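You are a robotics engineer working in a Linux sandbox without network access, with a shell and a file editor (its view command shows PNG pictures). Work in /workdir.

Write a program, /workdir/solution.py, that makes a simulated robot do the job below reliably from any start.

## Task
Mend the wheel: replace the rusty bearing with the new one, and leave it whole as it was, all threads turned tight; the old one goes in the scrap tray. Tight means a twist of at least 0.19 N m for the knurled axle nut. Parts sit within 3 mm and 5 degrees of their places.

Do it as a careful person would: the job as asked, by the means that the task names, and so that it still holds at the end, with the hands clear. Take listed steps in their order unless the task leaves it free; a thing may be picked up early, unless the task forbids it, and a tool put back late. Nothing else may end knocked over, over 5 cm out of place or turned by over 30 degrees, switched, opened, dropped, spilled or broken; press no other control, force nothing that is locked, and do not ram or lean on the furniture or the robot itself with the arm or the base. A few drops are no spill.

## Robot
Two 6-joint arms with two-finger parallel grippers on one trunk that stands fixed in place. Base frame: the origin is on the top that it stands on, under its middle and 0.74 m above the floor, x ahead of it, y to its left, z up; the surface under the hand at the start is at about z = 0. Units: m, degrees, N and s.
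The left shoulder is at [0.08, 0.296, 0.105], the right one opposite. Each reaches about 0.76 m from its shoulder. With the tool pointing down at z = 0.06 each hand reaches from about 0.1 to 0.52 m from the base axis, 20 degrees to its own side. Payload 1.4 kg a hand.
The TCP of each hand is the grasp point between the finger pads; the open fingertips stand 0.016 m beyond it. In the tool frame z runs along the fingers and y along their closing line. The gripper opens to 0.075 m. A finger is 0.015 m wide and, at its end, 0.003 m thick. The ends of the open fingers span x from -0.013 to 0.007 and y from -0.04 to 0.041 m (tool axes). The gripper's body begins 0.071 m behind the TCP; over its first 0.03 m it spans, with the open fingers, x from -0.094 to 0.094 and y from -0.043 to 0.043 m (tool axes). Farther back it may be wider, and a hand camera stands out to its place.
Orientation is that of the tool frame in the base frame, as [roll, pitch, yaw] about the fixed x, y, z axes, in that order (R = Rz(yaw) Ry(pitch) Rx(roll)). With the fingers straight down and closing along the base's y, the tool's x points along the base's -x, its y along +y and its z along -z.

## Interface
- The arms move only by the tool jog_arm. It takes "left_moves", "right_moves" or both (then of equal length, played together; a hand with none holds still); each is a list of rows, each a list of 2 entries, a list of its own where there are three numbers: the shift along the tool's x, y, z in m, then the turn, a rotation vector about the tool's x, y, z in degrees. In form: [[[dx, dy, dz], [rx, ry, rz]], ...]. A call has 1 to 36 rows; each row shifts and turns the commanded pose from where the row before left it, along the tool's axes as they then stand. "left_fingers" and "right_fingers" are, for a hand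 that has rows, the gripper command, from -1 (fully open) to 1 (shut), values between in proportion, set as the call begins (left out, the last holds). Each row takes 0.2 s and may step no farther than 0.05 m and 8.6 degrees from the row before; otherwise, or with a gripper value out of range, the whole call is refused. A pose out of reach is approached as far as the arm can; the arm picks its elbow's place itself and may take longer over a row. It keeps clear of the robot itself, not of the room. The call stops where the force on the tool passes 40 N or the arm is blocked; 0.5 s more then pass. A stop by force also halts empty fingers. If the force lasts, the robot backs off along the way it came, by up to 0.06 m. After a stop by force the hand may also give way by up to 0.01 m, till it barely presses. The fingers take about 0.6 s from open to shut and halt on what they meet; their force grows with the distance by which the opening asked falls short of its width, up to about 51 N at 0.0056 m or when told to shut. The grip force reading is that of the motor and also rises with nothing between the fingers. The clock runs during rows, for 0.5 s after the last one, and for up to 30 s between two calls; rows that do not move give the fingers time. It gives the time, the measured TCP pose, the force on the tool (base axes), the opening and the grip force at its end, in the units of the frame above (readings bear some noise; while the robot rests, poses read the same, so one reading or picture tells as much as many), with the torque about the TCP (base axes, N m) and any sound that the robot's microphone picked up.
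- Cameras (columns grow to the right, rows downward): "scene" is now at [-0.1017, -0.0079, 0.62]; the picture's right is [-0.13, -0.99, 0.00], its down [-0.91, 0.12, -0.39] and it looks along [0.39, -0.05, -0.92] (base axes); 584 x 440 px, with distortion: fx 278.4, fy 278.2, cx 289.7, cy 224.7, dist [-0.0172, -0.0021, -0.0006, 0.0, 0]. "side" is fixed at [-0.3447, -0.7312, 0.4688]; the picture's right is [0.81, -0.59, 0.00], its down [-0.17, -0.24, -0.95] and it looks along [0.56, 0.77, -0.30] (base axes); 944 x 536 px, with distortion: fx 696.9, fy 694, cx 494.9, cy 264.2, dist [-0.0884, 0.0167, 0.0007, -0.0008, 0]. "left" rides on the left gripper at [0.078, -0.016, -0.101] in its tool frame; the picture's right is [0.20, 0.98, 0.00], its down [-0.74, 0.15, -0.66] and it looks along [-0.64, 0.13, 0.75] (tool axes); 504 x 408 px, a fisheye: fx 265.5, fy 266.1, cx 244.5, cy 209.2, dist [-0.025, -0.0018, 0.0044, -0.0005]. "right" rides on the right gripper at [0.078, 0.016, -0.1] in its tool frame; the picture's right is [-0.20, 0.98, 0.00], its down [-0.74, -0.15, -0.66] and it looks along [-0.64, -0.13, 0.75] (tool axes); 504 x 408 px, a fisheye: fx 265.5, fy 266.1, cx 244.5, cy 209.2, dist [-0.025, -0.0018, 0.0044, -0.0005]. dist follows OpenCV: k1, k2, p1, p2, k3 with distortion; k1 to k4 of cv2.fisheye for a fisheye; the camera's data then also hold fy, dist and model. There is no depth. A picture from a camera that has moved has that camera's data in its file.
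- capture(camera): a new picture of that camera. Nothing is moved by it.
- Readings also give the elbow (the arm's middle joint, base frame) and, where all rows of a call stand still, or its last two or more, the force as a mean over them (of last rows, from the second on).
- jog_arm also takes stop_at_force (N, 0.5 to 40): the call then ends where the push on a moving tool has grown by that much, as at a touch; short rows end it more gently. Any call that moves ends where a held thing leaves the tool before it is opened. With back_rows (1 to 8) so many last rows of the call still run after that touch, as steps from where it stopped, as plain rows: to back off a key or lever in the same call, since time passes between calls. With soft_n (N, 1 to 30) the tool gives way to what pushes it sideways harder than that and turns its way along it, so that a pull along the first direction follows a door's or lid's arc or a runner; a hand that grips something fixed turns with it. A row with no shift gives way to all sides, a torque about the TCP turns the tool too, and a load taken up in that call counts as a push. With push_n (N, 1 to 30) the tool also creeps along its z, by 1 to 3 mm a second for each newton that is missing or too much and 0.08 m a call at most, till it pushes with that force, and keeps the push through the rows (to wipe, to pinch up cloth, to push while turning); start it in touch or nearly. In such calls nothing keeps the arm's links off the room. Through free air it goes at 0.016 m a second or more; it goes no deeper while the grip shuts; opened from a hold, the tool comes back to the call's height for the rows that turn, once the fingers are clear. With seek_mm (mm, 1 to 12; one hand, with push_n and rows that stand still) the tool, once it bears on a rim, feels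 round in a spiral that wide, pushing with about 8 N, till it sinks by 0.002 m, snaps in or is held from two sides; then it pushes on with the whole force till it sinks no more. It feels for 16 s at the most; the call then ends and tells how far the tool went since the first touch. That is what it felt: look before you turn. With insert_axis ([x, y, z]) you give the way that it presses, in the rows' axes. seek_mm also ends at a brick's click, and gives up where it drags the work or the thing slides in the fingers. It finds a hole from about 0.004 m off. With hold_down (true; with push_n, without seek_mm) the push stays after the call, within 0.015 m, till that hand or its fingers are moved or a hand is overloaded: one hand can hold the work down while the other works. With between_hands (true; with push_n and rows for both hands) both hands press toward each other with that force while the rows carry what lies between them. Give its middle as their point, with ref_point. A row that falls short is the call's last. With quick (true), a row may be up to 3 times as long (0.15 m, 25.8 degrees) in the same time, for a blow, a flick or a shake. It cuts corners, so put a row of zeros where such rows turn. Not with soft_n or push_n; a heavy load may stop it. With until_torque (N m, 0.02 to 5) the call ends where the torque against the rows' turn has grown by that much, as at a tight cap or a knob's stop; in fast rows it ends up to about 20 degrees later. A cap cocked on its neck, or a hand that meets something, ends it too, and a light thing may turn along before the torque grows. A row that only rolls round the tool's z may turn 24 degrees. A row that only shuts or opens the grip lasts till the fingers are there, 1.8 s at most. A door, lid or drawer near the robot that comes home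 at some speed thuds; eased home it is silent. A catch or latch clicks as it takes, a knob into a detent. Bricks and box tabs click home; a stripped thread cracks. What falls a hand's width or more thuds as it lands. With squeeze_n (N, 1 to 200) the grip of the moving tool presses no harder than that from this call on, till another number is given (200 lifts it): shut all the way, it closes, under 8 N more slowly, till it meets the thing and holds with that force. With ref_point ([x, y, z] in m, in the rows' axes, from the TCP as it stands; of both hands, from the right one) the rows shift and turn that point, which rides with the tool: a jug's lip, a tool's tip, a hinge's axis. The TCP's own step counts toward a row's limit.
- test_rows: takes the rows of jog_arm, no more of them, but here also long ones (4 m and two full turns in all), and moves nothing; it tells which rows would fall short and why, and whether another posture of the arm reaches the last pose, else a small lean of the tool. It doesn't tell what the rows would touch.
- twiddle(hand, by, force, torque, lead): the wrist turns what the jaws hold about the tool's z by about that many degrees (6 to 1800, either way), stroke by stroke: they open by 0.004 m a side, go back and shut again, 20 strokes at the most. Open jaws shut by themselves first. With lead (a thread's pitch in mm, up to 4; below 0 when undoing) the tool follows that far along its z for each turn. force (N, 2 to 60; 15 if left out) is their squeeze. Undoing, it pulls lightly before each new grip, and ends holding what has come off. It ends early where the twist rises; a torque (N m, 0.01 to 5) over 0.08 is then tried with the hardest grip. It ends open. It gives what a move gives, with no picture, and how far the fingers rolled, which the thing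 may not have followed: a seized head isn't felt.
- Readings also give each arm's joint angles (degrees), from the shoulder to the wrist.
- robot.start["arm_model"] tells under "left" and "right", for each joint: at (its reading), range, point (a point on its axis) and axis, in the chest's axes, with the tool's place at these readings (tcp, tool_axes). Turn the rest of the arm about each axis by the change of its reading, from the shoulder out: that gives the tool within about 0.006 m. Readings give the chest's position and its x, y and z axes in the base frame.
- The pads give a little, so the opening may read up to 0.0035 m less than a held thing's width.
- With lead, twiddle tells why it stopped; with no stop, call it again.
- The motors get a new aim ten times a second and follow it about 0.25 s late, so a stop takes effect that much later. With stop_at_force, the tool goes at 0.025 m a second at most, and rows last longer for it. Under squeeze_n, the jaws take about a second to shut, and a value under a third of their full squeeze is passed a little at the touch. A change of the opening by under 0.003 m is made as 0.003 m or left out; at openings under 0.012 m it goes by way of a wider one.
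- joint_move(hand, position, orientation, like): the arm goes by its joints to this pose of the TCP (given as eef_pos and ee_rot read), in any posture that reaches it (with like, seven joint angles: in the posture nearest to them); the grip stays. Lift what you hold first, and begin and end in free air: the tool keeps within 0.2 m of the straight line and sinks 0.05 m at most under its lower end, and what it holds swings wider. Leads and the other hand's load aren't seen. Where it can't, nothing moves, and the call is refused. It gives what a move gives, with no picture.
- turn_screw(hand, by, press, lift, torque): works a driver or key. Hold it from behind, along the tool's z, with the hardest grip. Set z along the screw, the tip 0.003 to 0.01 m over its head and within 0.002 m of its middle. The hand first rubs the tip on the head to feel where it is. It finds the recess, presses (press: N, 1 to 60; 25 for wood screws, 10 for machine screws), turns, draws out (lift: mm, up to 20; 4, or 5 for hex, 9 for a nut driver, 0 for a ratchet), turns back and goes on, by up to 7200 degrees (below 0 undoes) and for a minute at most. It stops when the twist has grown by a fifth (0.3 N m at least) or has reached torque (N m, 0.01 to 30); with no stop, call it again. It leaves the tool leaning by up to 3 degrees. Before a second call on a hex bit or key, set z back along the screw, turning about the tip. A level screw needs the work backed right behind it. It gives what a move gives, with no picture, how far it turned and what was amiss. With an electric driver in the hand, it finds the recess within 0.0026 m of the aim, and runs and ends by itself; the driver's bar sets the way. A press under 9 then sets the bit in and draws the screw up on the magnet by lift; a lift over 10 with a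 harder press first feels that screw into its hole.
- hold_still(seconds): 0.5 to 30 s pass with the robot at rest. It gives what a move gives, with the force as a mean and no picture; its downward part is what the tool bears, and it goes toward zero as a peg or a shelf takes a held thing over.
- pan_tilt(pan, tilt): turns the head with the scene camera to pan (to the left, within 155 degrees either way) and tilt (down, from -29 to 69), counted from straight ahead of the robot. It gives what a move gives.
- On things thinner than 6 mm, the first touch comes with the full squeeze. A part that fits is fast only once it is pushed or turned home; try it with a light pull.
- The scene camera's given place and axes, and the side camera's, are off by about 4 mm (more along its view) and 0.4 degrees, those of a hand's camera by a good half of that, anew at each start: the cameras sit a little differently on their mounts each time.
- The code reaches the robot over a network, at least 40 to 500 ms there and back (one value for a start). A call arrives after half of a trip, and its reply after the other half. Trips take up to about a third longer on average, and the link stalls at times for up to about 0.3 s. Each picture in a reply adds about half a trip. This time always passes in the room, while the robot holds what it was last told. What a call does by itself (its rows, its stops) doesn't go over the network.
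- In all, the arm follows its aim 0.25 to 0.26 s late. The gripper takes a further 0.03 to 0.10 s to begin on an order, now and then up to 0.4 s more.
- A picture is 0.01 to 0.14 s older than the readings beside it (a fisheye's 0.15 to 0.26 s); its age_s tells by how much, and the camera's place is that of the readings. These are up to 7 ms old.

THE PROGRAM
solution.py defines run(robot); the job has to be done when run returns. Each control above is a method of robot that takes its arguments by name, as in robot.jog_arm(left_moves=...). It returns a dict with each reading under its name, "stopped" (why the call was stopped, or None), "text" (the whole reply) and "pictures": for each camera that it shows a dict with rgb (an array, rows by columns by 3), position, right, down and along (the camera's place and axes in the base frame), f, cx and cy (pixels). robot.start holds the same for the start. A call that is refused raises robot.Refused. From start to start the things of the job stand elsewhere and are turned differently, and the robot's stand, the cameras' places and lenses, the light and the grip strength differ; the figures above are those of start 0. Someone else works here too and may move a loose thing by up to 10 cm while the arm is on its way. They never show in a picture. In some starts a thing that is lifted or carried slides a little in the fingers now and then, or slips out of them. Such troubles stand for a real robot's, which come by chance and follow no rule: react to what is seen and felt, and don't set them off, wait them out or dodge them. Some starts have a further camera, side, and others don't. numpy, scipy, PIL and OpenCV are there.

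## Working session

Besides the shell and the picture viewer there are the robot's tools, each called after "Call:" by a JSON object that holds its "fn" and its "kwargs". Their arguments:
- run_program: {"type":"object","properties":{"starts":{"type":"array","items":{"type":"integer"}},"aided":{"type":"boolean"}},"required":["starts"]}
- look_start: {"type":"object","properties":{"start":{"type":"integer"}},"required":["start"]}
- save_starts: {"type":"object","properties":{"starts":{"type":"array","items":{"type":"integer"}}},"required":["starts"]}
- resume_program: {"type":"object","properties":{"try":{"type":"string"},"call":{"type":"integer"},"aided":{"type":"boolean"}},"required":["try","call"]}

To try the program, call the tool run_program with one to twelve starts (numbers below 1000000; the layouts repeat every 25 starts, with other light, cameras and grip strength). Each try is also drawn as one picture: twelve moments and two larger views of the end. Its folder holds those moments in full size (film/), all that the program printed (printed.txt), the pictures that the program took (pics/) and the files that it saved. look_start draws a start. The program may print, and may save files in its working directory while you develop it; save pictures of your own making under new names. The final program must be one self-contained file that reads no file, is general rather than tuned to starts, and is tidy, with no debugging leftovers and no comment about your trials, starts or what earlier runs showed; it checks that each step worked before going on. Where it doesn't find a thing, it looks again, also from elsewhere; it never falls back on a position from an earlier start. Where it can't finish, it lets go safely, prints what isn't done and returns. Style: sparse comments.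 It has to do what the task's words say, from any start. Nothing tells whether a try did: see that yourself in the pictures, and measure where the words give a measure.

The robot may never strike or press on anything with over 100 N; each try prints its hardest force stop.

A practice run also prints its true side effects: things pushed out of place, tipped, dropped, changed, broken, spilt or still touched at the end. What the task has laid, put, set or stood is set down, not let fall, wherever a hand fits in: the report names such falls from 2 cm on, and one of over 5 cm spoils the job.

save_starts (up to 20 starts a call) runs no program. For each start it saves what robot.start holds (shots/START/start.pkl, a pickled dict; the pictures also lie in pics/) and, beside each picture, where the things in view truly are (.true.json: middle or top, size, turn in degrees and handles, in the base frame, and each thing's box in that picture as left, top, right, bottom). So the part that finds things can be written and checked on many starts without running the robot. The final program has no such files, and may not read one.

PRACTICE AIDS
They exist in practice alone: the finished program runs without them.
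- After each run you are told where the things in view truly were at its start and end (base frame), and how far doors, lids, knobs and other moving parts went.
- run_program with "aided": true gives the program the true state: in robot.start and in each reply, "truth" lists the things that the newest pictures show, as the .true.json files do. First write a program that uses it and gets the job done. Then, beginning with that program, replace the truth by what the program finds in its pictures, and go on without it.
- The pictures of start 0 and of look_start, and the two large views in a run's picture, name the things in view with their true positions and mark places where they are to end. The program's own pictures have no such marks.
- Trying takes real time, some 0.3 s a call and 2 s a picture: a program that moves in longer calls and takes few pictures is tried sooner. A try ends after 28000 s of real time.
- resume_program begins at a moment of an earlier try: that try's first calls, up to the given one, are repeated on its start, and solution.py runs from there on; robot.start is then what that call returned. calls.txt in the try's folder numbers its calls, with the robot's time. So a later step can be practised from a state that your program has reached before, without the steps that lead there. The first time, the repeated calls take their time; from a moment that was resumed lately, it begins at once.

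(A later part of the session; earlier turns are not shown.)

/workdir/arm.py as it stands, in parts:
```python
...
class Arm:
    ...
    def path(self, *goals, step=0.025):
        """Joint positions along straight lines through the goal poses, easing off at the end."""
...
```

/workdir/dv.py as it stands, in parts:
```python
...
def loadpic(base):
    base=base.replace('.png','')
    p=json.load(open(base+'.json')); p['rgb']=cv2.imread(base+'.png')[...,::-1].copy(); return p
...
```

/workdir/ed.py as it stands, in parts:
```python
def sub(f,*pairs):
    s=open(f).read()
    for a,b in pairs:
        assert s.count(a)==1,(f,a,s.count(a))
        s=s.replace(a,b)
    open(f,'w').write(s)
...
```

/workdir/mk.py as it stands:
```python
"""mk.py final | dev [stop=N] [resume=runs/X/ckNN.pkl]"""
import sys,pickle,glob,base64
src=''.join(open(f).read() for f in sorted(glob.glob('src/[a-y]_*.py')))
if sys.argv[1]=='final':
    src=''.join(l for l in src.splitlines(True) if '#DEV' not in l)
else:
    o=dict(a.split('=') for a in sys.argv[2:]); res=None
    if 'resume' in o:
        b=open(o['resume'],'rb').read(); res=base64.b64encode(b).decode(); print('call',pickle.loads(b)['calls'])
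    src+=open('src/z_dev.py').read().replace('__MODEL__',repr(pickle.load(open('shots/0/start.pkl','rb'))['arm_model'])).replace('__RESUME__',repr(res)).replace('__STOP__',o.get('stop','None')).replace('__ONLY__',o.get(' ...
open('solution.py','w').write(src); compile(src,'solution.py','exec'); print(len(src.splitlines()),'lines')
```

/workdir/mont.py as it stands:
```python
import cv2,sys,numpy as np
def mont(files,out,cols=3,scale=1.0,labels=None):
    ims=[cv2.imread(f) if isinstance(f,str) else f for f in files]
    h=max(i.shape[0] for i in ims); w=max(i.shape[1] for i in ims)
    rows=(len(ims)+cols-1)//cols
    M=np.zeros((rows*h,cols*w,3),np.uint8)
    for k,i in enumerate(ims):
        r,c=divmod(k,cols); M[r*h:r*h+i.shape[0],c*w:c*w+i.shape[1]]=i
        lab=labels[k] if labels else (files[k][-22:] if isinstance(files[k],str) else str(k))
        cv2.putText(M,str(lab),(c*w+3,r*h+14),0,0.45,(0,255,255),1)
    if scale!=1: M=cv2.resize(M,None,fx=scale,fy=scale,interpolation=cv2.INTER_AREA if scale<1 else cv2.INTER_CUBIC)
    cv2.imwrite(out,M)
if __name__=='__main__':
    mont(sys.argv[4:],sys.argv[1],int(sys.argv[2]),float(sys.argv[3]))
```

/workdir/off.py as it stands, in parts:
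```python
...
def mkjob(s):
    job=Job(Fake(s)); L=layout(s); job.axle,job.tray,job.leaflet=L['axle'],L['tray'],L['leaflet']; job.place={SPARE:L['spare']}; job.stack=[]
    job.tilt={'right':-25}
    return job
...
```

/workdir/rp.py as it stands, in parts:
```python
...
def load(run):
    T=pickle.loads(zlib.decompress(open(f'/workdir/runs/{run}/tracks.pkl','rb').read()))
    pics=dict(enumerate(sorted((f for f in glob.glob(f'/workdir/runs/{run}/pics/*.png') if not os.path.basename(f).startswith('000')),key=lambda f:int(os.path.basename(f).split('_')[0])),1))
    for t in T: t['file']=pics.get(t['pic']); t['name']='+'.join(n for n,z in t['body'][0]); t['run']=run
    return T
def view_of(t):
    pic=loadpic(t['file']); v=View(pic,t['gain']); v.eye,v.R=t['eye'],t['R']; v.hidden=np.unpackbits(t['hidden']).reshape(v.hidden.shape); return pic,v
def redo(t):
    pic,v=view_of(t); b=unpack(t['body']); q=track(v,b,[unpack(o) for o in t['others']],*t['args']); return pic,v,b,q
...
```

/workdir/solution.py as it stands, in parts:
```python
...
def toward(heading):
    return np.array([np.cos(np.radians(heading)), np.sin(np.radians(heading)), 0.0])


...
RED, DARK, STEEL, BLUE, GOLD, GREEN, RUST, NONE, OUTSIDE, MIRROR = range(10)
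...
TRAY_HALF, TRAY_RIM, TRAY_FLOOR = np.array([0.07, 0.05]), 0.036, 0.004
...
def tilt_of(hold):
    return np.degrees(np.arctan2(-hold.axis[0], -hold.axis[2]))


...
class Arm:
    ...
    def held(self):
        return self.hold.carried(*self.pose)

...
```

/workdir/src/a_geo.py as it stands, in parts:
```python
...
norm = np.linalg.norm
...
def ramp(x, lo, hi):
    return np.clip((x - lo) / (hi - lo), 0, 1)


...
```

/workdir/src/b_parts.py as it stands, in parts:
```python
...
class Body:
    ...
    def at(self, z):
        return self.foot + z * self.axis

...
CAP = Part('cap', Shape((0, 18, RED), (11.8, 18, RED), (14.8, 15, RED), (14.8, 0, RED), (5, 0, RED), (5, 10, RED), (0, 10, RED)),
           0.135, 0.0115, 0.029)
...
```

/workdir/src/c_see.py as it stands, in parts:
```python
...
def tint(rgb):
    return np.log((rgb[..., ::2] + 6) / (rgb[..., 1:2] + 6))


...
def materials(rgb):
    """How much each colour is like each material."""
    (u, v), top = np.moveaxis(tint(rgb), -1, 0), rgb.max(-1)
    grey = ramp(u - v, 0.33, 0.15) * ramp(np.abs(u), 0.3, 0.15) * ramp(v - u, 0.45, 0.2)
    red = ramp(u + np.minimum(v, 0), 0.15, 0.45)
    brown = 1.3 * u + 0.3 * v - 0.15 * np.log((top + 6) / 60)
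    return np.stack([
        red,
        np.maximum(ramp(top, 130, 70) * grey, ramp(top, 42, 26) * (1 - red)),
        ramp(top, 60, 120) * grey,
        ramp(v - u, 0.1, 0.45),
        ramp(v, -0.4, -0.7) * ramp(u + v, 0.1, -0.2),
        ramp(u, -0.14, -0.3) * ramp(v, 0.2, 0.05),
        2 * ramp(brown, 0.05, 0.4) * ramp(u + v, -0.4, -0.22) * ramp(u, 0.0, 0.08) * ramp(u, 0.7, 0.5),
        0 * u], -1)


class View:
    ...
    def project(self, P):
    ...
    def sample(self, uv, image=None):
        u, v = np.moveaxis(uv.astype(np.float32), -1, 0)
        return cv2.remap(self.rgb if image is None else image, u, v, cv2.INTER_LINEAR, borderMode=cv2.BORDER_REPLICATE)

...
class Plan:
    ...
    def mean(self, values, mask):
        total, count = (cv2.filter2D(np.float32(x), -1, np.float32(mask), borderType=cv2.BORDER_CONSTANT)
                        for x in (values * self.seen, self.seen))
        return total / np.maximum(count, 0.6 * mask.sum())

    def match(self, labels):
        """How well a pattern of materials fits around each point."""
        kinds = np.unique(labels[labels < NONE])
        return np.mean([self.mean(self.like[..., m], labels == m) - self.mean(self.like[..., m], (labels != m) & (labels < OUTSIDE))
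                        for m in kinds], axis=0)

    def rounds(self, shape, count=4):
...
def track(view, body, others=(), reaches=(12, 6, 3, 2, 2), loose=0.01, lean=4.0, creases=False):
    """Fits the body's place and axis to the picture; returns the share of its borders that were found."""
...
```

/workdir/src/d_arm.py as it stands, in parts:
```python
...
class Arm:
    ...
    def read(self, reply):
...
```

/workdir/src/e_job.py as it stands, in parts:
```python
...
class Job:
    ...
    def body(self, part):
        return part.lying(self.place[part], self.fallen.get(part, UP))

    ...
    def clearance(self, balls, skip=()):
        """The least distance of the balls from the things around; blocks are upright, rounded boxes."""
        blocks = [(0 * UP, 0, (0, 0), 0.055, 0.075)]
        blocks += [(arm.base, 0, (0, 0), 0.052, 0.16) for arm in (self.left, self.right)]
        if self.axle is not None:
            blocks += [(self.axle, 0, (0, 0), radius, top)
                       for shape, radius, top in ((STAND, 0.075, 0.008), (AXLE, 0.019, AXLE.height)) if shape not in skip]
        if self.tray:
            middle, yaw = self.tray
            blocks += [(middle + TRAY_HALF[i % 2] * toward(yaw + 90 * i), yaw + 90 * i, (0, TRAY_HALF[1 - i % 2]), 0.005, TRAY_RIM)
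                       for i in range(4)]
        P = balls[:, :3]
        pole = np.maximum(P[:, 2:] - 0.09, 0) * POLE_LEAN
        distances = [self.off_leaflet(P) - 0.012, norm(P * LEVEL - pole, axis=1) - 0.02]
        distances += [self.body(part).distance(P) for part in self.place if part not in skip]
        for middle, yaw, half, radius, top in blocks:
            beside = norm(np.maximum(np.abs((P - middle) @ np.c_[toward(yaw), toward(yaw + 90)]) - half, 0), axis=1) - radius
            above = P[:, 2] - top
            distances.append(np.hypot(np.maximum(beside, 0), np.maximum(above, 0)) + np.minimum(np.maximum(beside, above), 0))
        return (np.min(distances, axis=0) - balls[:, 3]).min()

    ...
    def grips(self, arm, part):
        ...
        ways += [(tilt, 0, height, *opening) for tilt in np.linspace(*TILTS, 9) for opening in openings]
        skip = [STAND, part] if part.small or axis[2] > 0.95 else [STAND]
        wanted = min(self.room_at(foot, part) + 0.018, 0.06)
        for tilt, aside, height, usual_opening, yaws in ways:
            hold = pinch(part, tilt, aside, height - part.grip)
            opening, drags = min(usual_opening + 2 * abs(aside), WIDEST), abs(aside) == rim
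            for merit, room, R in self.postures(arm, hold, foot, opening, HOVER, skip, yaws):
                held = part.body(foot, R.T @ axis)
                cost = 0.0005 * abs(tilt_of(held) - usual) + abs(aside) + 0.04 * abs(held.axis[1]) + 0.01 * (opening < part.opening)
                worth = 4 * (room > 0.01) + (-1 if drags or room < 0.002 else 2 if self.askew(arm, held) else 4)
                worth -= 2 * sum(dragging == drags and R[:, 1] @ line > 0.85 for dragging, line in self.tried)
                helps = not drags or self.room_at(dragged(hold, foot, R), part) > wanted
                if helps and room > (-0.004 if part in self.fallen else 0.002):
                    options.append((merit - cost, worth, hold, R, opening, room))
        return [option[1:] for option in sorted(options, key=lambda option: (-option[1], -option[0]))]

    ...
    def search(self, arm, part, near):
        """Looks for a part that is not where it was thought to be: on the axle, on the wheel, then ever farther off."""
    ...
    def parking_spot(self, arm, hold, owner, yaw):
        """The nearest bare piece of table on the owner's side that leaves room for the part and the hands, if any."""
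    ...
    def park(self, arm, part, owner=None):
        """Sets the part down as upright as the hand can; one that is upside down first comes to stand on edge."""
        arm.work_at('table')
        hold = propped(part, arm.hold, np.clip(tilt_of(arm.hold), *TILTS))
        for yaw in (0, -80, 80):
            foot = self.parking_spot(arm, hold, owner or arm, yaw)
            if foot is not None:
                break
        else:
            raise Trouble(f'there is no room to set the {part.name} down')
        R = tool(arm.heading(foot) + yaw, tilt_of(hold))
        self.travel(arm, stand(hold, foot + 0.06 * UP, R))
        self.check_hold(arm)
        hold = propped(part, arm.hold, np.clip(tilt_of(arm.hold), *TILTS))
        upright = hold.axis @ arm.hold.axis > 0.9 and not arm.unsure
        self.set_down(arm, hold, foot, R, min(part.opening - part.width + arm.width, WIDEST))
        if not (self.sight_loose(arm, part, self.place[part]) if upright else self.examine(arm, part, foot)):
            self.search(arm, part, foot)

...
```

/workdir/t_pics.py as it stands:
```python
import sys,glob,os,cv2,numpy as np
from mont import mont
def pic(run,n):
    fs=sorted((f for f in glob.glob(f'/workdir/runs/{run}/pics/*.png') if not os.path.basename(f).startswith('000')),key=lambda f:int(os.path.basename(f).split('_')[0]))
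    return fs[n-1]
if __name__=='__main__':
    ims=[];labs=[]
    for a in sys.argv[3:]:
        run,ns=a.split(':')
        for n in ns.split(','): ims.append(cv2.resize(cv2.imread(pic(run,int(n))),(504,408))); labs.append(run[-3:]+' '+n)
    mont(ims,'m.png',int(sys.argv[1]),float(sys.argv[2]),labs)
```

```bash
cd /workdir; python3 t_pics.py 2 1 075_start242:106,111 075_start228:102,107; cat t_ex.py off.py
```

```text
"""t_ex.py run layout part x,y,z pics..."""
from off import *
import rp,sys
run,lay,name,tg=sys.argv[1:5]; part=[p for p in (RUSTY,SPARE,WHEEL,OUTER,COLLAR,NUT,CAP) if p.name.startswith(name)][0]
job=mkjob(int(lay)); job.tilt['left']=13; tg=np.array([*map(float,tg.split(','))])/1000
T={t['pic']:t for t in rp.load(run)}; looks=[]
for n in map(int,sys.argv[5:]):
    if n not in T: print(n,'no track'); continue
    v0=rp.view_of(T[n])[1]; v=View(rp.loadpic(T[n]['file']),T[n]['gain']); v.eye,v.R,v.hidden=v0.eye,v0.R,v0.hidden
    print(n,'cands',[(c*1000).round() for c in job.candidates(v,part,tg,0.06+part.shape.radius,0,True)[:4]])
    L=job.lies(v,part,tg,0.06+part.shape.radius)[:8]; looks.append((v,L))
    for q,b in L[:3]: print('   %.2f'%q,b.at(0.008)*1000,'lean %.0f'%b.lean)
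fits=[job.confirm(o,part,*g) for (_,G),(o,_) in permutations(looks,2) for g in G]
for s,b in sorted(fits,key=lambda f:-f[0])[:2]: print('best %.2f'%s,b.at(0.008)*1000,'lean %.0f'%b.lean)
import pickle,json,glob
src=''.join(open(f).read() for f in sorted(glob.glob('/workdir/src/[a-y]_*.py')))
exec(''.join(l for l in src.splitlines(True) if '#DEV' not in l))
np.set_printoptions(precision=1, suppress=True, linewidth=200)
def things(s):
    T={}
    for f in glob.glob(f'/workdir/shots/{s}/pics/*.true.json'):
        for t in json.load(open(f))['things']:
            if 'centre' in t: T[t['name']+('0' if t['name']=='bearing' and t['centre'][2]<0.05 else '')]=t
    return T
def layout(s):
    T=things(s); L=T['leaflet']
    return dict(axle=np.array(T['sack truck wheel']['centre'])*LEVEL, spare=np.array(T['bearing0']['centre'])*LEVEL,
                tray=(np.array(T['scrap tray']['centre'])*LEVEL,T['scrap tray']['yaw']), leaflet=(np.array(L['centre'])*LEVEL-0.0965*toward(L['yaw']+90),L['yaw']+90))
class Fake:
    Refused=KeyError
    def __init__(s,n): s.start=pickle.load(open(f'/workdir/shots/{n}/start.pkl','rb'))
    def test_rows(s,**k): return dict(text='')
def mkjob(s):
    job=Job(Fake(s)); L=layout(s); job.axle,job.tray,job.leaflet=L['axle'],L['tray'],L['leaflet']; job.place={SPARE:L['spare']}; job.stack=[]
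    job.tilt={'right':-25}
    return job
if __name__=='__main__':
    import sys
    for s in map(int,sys.argv[1:]):
        job=mkjob(s); arm=job.right; foot=job.place[SPARE]; print(s,foot*1000,job.tray)
        print('     '+''.join('%4d'%y for y in range(-130,131,10)))
        for opening in (0.067,0.057):
          for tilt in (-39,-31,-25,-19,-10,5,15):
            hold=pinch(SPARE,tilt); line='%4d '%tilt
            for yaw in range(-130,131,10):
                P=job.postures(arm,hold,foot,opening,HOVER,[SPARE],[yaw])
                line+='%4.0f'%(P[0][1]*1000) if P else '   -'
            print(line)
```

View /workdir/m.png

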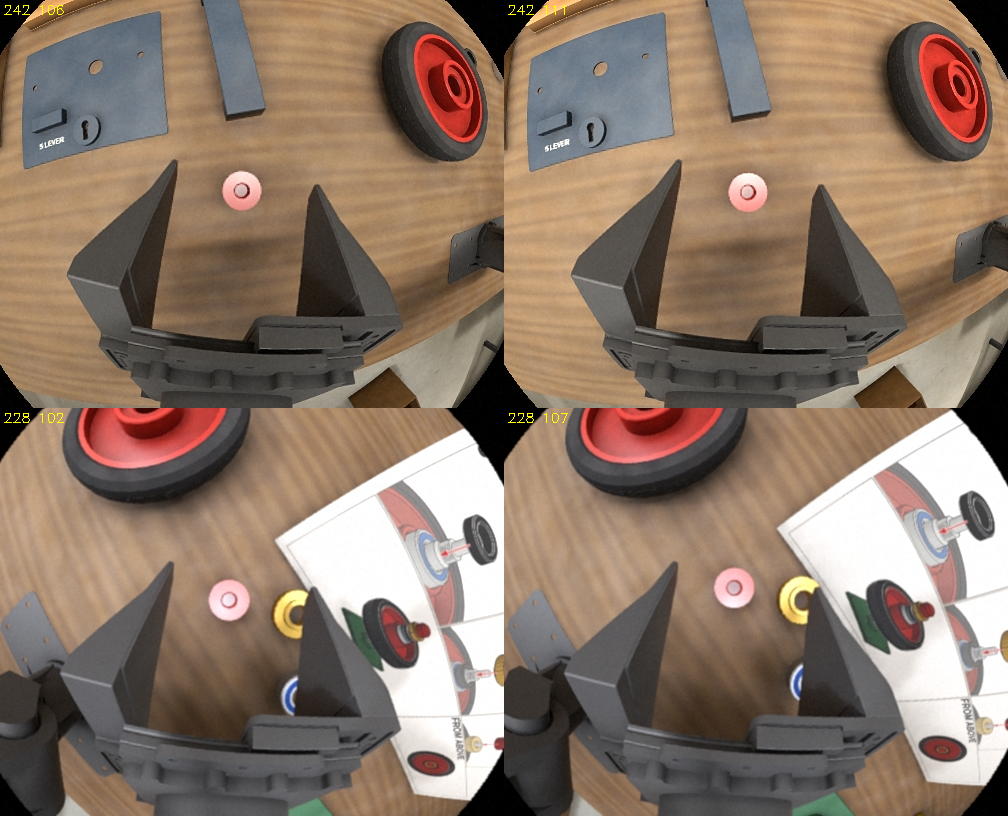

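```bash
cd /workdir; cat rp.py; cat > t_pink.py <<'E'
from off import *
import rp
for run,n in (('075_start242',106),('075_start242',111),('075_start228',102),('075_start228',107)):
    T=[t for t in rp.load(run) if t['pic']==n][-1]
    v0=rp.view_of(T)[1]; v=View(rp.loadpic(T['file']),T['gain']); v.eye,v.R,v.hidden=v0.eye,v0.R,v0.hidden
    b=CAP.body(T['body'][1],T['body'][2])
    uv=v.project(b.at(0)); print(run,n,'predicted',uv,T['args'])
    q=track(v,b,[],*T['args'],True); print(' q',q,v.project(b.at(0)))
    for c in {106:[(230,185),(252,195)],111:[(232,185),(255,195)],102:[(217,185),(240,200)],107:[(219,175),(242,185)]}[n]:
        rgb=v.rgb[c[1],c[0]]; print('  ',rgb,np.round(tint(rgb)*100),np.round(materials(rgb)*100))
    rgb=v.rgb[240,200]; print('  wood',rgb,np.round(tint(rgb)*100),np.round(materials(rgb)*100))
E
python3 t_pink.py
```

```text
exec(open('/workdir/dv.py').read())
import zlib,os
SH={p.name:p.shape for p in (RUSTY,SPARE,WHEEL,OUTER,COLLAR,NUT,CAP)}; SH.update(axle=AXLE,stand=STAND)
def unpack(b): return Body([(SH[n],z) for n,z in b[0]],b[1],b[2])
def load(run):
    T=pickle.loads(zlib.decompress(open(f'/workdir/runs/{run}/tracks.pkl','rb').read()))
    pics=dict(enumerate(sorted((f for f in glob.glob(f'/workdir/runs/{run}/pics/*.png') if not os.path.basename(f).startswith('000')),key=lambda f:int(os.path.basename(f).split('_')[0])),1))
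    for t in T: t['file']=pics.get(t['pic']); t['name']='+'.join(n for n,z in t['body'][0]); t['run']=run
    return T
def view_of(t):
    pic=loadpic(t['file']); v=View(pic,t['gain']); v.eye,v.R=t['eye'],t['R']; v.hidden=np.unpackbits(t['hidden']).reshape(v.hidden.shape); return pic,v
def redo(t):
    pic,v=view_of(t); b=unpack(t['body']); q=track(v,b,[unpack(o) for o in t['others']],*t['args']); return pic,v,b,q
if __name__=='__main__':
    ims=[];labs=[]
    for run in sys.argv[2:]:
        for t in load(run):
            if t['name']==sys.argv[1] and t['file']:
                pic,v,b,q=redo(t)
                if hasattr(v,'last'): ims.append(overlay(pic,v,300)); labs.append('%s %d q%.2f'%(run[-2:],t['pic'],q))
    mont(ims[:20],'m.png',5,1,labs)
075_start242 106 predicted [235.3 185.3] ((20, 10, 5, 3, 2, 2), 0.01, 5)
 q 0.09373868224006028 [230.4 185.9]
   [226.3 194.1 210.2] [15.  8.] [  0.   0. 100.   0.   0.   0.   0.   0.]
   [221.1 175.3 188.9] [23.  7.] [25.  0. 49.  0.  0.  0. 37.  0.]
  wood [124.3 109.8  89.5] [ 12. -19.] [ 0.  1. 11.  0.  0.  0.  0.  0.]
075_start242 111 predicted [238.3 185.6] ((20, 10, 5, 3, 2, 2), 0.01, 5)
 q 0.09530315414453164 [232.2 189.9]
   [227.8 214.4 232.7] [6. 8.] [  0.   0. 100.   0.   0.   0.   0.   0.]
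   [227.8 190.5 205.8] [17.  7.] [ 8.  0. 84.  0.  0.  0.  0.  0.]
  wood [140.2 123.2 101.4] [ 12. -19.] [ 0.  0. 12.  0.  0.  0.  0.  0.]
075_start228 102 predicted [233.1 181.2] ((20, 10, 5, 3, 2, 2), 0.01, 5)
 q 0.07120048177653346 [225.5 180.8]
   [242.9 211.9 230.1] [13.  8.] [  0.   0. 100.   0.   0.   0.   0.   0.]
   [242.6 215.2 233.7] [12.  8.] [  0.   0. 100.   0.   0.   0.   0.   0.]
  wood [123.3 105.   90.1] [ 15. -14.] [ 0.  2. 18.  0.  0.  0.  0.  0.]
075_start228 107 predicted [232.5 181.1] ((20, 10, 5, 3, 2, 2), 0.01, 5)
 q 0.25644192219148443 [229.9 179.4]
   [242.7 197.2 214.6] [20.  8.] [17.  0. 65.  0.  0.  0. 14.  0.]
   [242.3 201.8 219.3] [18.  8.] [ 9.  0. 81.  0.  0.  0.  0.  0.]
  wood [125.  105.5  88.5] [ 16. -16.] [0. 0. 2. 0. 0. 0. 0. 0.]
```

```bash
cd /workdir; cp -r src old/src_075; cat ed.py; cat dv.py | head -20; python3 - <<'E'
from ed import *
sub('src/c_see.py',("""    red = ramp(u + np.minimum(v, 0), 0.15, 0.45)
""","""    red = ramp(u + np.minimum(v, 0), 0.15, 0.45)
    glaring_red = ramp(top, 170, 210) * ramp(u, 0.04, 0.12) * ramp(u + v, 0.1, 0.2) * ramp(v, -0.1, -0.03)
"""),("""        red,
""","""        np.maximum(red, glaring_red),
"""))
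E
python3 t_pink.py | grep -v "^  "
```

```text
def sub(f,*pairs):
    s=open(f).read()
    for a,b in pairs:
        assert s.count(a)==1,(f,a,s.count(a))
        s=s.replace(a,b)
    open(f,'w').write(s)
def between(f,a,b,new):
    s=open(f).read(); i=s.index(a); j=s.index(b,i); open(f,'w').write(s[:i]+new+s[j:])
import pickle,json,sys,glob
for f in ('a_geo','b_parts','c_see'): exec(open(f'/workdir/src/{f}.py').read())
TRACKS=[]; trace=lambda *a:None
from mont import mont
np.set_printoptions(precision=1, suppress=True, linewidth=200)
def loadpic(base):
    base=base.replace('.png','')
    p=json.load(open(base+'.json')); p['rgb']=cv2.imread(base+'.png')[...,::-1].copy(); return p
def zoom(pic,box,k):
    x0,y0,x1,y1=box
    M=np.array([[k,0,-x0*k],[0,k,-y0*k]],float)
    im=cv2.warpAffine(np.ascontiguousarray(pic['rgb'][...,::-1]),M,(int((x1-x0)*k),int((y1-y0)*k)),flags=cv2.INTER_CUBIC)
    def dots(uv,col=(0,255,0),r=1):
        for u in (np.asarray(uv).reshape(-1,2)-[x0,y0])*k:
            if np.all(np.abs(u)<1e4): cv2.circle(im,(int(round(u[0]*4)),int(round(u[1]*4))),int(r*4),col,-1,cv2.LINE_AA,2)
    return im,dots
def overlay(pic,v,size=380,pad=12):
    (P,uv,n,a,b,off,clear,res)=v.last
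    c=(uv.min(0)+uv.max(0))/2; h=(uv.max(0)-uv.min(0)).max()/2+pad
    im,dots=zoom(pic,(*(c-h),*(c+h)),size/(2*h))
075_start242 106 predicted [235.3 185.3] ((20, 10, 5, 3, 2, 2), 0.01, 5)
 q 0.46706202311011463 [241.7 190.3]
075_start242 111 predicted [238.3 185.6] ((20, 10, 5, 3, 2, 2), 0.01, 5)
 q 0.47267923241703763 [243.8 192.2]
075_start228 102 predicted [233.1 181.2] ((20, 10, 5, 3, 2, 2), 0.01, 5)
 q 0.7965140506710814 [228.9 192. ]
075_start228 107 predicted [232.5 181.1] ((20, 10, 5, 3, 2, 2), 0.01, 5)
 q 0.5888811453725353 [230.  179.5]
```

```bash
cd /workdir; cat > t_cmp.py <<'E'
import rp,numpy as np,glob,os,random,re
new=rp.materials
ns=dict(rp.__dict__); exec(re.search(r'def materials.*?\n\n\n',open('old/src_073/c_see.py').read(),re.S).group(0),ns); old=ns['materials']
random.seed(1); out=[]
for run in sorted(glob.glob('runs/073_*')):
    T=[t for t in rp.load(os.path.basename(run)) if t['file'] and t['args'][2] not in (20,8)]
    for t in random.sample(T,45):
        r=[]
        for m in (old,new):
            rp.materials=m; pic,v,b,q=rp.redo(t); r.append((q,b))
        out.append((t['name'],run[-3:],t['pic'],r[0][0],r[1][0],np.linalg.norm(r[0][1].centre-r[1][1].centre)*1000))
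print(len(out),'mean dq',np.mean([o[4]-o[3] for o in out]))
for o in out:
    if abs(o[4]-o[3])>0.04 or o[5]>0.7: print('%s %s %d  %.2f -> %.2f  %.1f mm'%o)
E
time python3 t_cmp.py
```

```text
540 mean dq 0.0018578052000934053
rusty bearing 203 44  0.78 -> 0.87  0.5 mm
rusty bearing 205 47  0.77 -> 0.89  2.3 mm
rusty bearing 210 47  0.73 -> 0.88  1.2 mm
rusty bearing 217 44  0.77 -> 0.82  1.2 mm
rusty bearing 217 47  0.60 -> 0.57  6.2 mm
axle+rusty bearing 217 41  0.79 -> 0.82  0.8 mm
rusty bearing 219 42  0.85 -> 0.97  0.5 mm
rusty bearing 219 47  0.81 -> 0.93  1.2 mm
axle+rusty bearing 220 43  0.68 -> 0.73  0.1 mm
rusty bearing 222 47  0.72 -> 0.93  2.0 mm
rusty bearing 224 42  1.00 -> 0.99  0.7 mm
real	1m29.256s
user	1m27.460s
sys	0m0.576s
```

```bash
cd /workdir; python3 - <<'E'
from ed import *
sub('src/e_job.py',("""        for yaw in (0, -80, 80):
            foot = self.parking_spot(arm, hold, owner or arm, yaw)
""","""        for side, yaw in product([owner, arm] if owner else [arm], (0, -80, 80)):
            foot = self.parking_spot(arm, hold, side, yaw)
"""))
E
python3 mk.py final; awk 'length>130{print FILENAME": "FNR": "length}' solution.py; grep -n "#" solution.py; python3 - <<'E'
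import ast,re,collections
s=open('/workdir/solution.py').read(); t=ast.parse(s)
names=collections.Counter(re.findall(r'[A-Za-z_]\w*',s))
print('once:',[n.id for n in ast.walk(t) if isinstance(n,ast.Name) and names[n.id]==1 and isinstance(n.ctx,ast.Store)],[n.name for n in ast.walk(t) if isinstance(n,(ast.FunctionDef,ast.ClassDef)) and names[n.name]==1],[n.attr for n in ast.walk(t) if isinstance(n,ast.Attribute) and isinstance(n.ctx,ast.Store) and names[n.attr]==1])
for f in ast.walk(t):
    if isinstance(f,ast.FunctionDef):
        st={n.id for n in ast.walk(f) if isinstance(n,ast.Name) and isinstance(n.ctx,ast.Store)}|{a.arg for a in f.args.args}
        ld={n.id for n in ast.walk(f) if isinstance(n,ast.Name) and isinstance(n.ctx,ast.Load)}
        if st-ld-{'_','self'}: print(f.name,st-ld-{'_','self'})
import builtins
defined={n.id for n in ast.walk(t) if isinstance(n,ast.Name) and isinstance(n.ctx,ast.Store)}|{n.name for n in ast.walk(t) if isinstance(n,(ast.FunctionDef,ast.ClassDef))}|{a.arg for a in ast.walk(t) if isinstance(a,ast.arg)}|set(dir(builtins))
print('undefined',{n.id for n in ast.walk(t) if isinstance(n,ast.Name)}-defined)
E
```

```text
1669 lines
solution.py: 374: 132
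solution.py: 844: 131
solution.py: 951: 132
26:# Geometry
115:# The parts
261:# Seeing
492:# The arms
499:# The hand in tool axes, in mm; a finger's y counts from its inner face.
797:# The job
805:FOLDED = np.radians(150)  # with the elbow bent more, the wrist may touch the upper arm
815:        self.fallen = {}  # the axes of parts that do not simply stand on the table or sit on the axle
817:        self.examined, self.tried = [], []  # places looked at and grips tried since the last good grip
833:    # Keeping clear
987:    # Finding things
1227:    # Taking and putting
1429:    # The nut
1511:    # The steps
once: [] ['run'] []
undefined {'np', 'product', 'suppress', 'cv2', 'permutations', 'Rotation', 'trouble'}
```

```bash
cd /workdir; sed -n '374p;844p;951p' solution.py; python3 - <<'E'
from ed import *
sub('src/c_see.py',("""        return np.mean([self.mean(self.like[..., m], labels == m) - self.mean(self.like[..., m], (labels != m) & (labels < OUTSIDE))
                        for m in kinds], axis=0)
""","""        return np.mean([self.mean(self.like[..., m], labels == m)
                        - self.mean(self.like[..., m], (labels != m) & (labels < OUTSIDE)) for m in kinds], axis=0)
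"""))
sub('src/e_job.py',("""            blocks += [(middle + TRAY_HALF[i % 2] * toward(yaw + 90 * i), yaw + 90 * i, (0, TRAY_HALF[1 - i % 2]), 0.005, TRAY_RIM)
                       for i in range(4)]
""","""            blocks += [(middle + TRAY_HALF[i % 2] * toward(wall), wall, (0, TRAY_HALF[1 - i % 2]), 0.005, TRAY_RIM)
                       for i, wall in enumerate(yaw + 90 * np.arange(4))]
"""),("""                cost = 0.0005 * abs(tilt_of(held) - usual) + abs(aside) + 0.04 * abs(held.axis[1]) + 0.01 * (opening < part.opening)
""","""                cost = 0.0005 * abs(tilt_of(held) - usual) + 0.04 * abs(held.axis[1])
                cost += abs(aside) + 0.01 * (opening < part.opening)
"""))
E
python3 mk.py final; awk 'length>130{print FILENAME": "FNR": "length}' solution.py; cp solution.py old/final_076.py; cp -r src old/src_076; python3 -c "
exec(open('off.py').read().split('if __name__')[0])
j=mkjob(3); print(j.clearance(np.array([[*j.tray[0][:2],0.02,0.01]])))"
```

```text
        return np.mean([self.mean(self.like[..., m], labels == m) - self.mean(self.like[..., m], (labels != m) & (labels < OUTSIDE))
            blocks += [(middle + TRAY_HALF[i % 2] * toward(yaw + 90 * i), yaw + 90 * i, (0, TRAY_HALF[1 - i % 2]), 0.005, TRAY_RIM)
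                cost = 0.0005 * abs(tilt_of(held) - usual) + abs(aside) + 0.04 * abs(held.axis[1]) + 0.01 * (opening < part.opening)
1670 lines
0.03499999999999999
```

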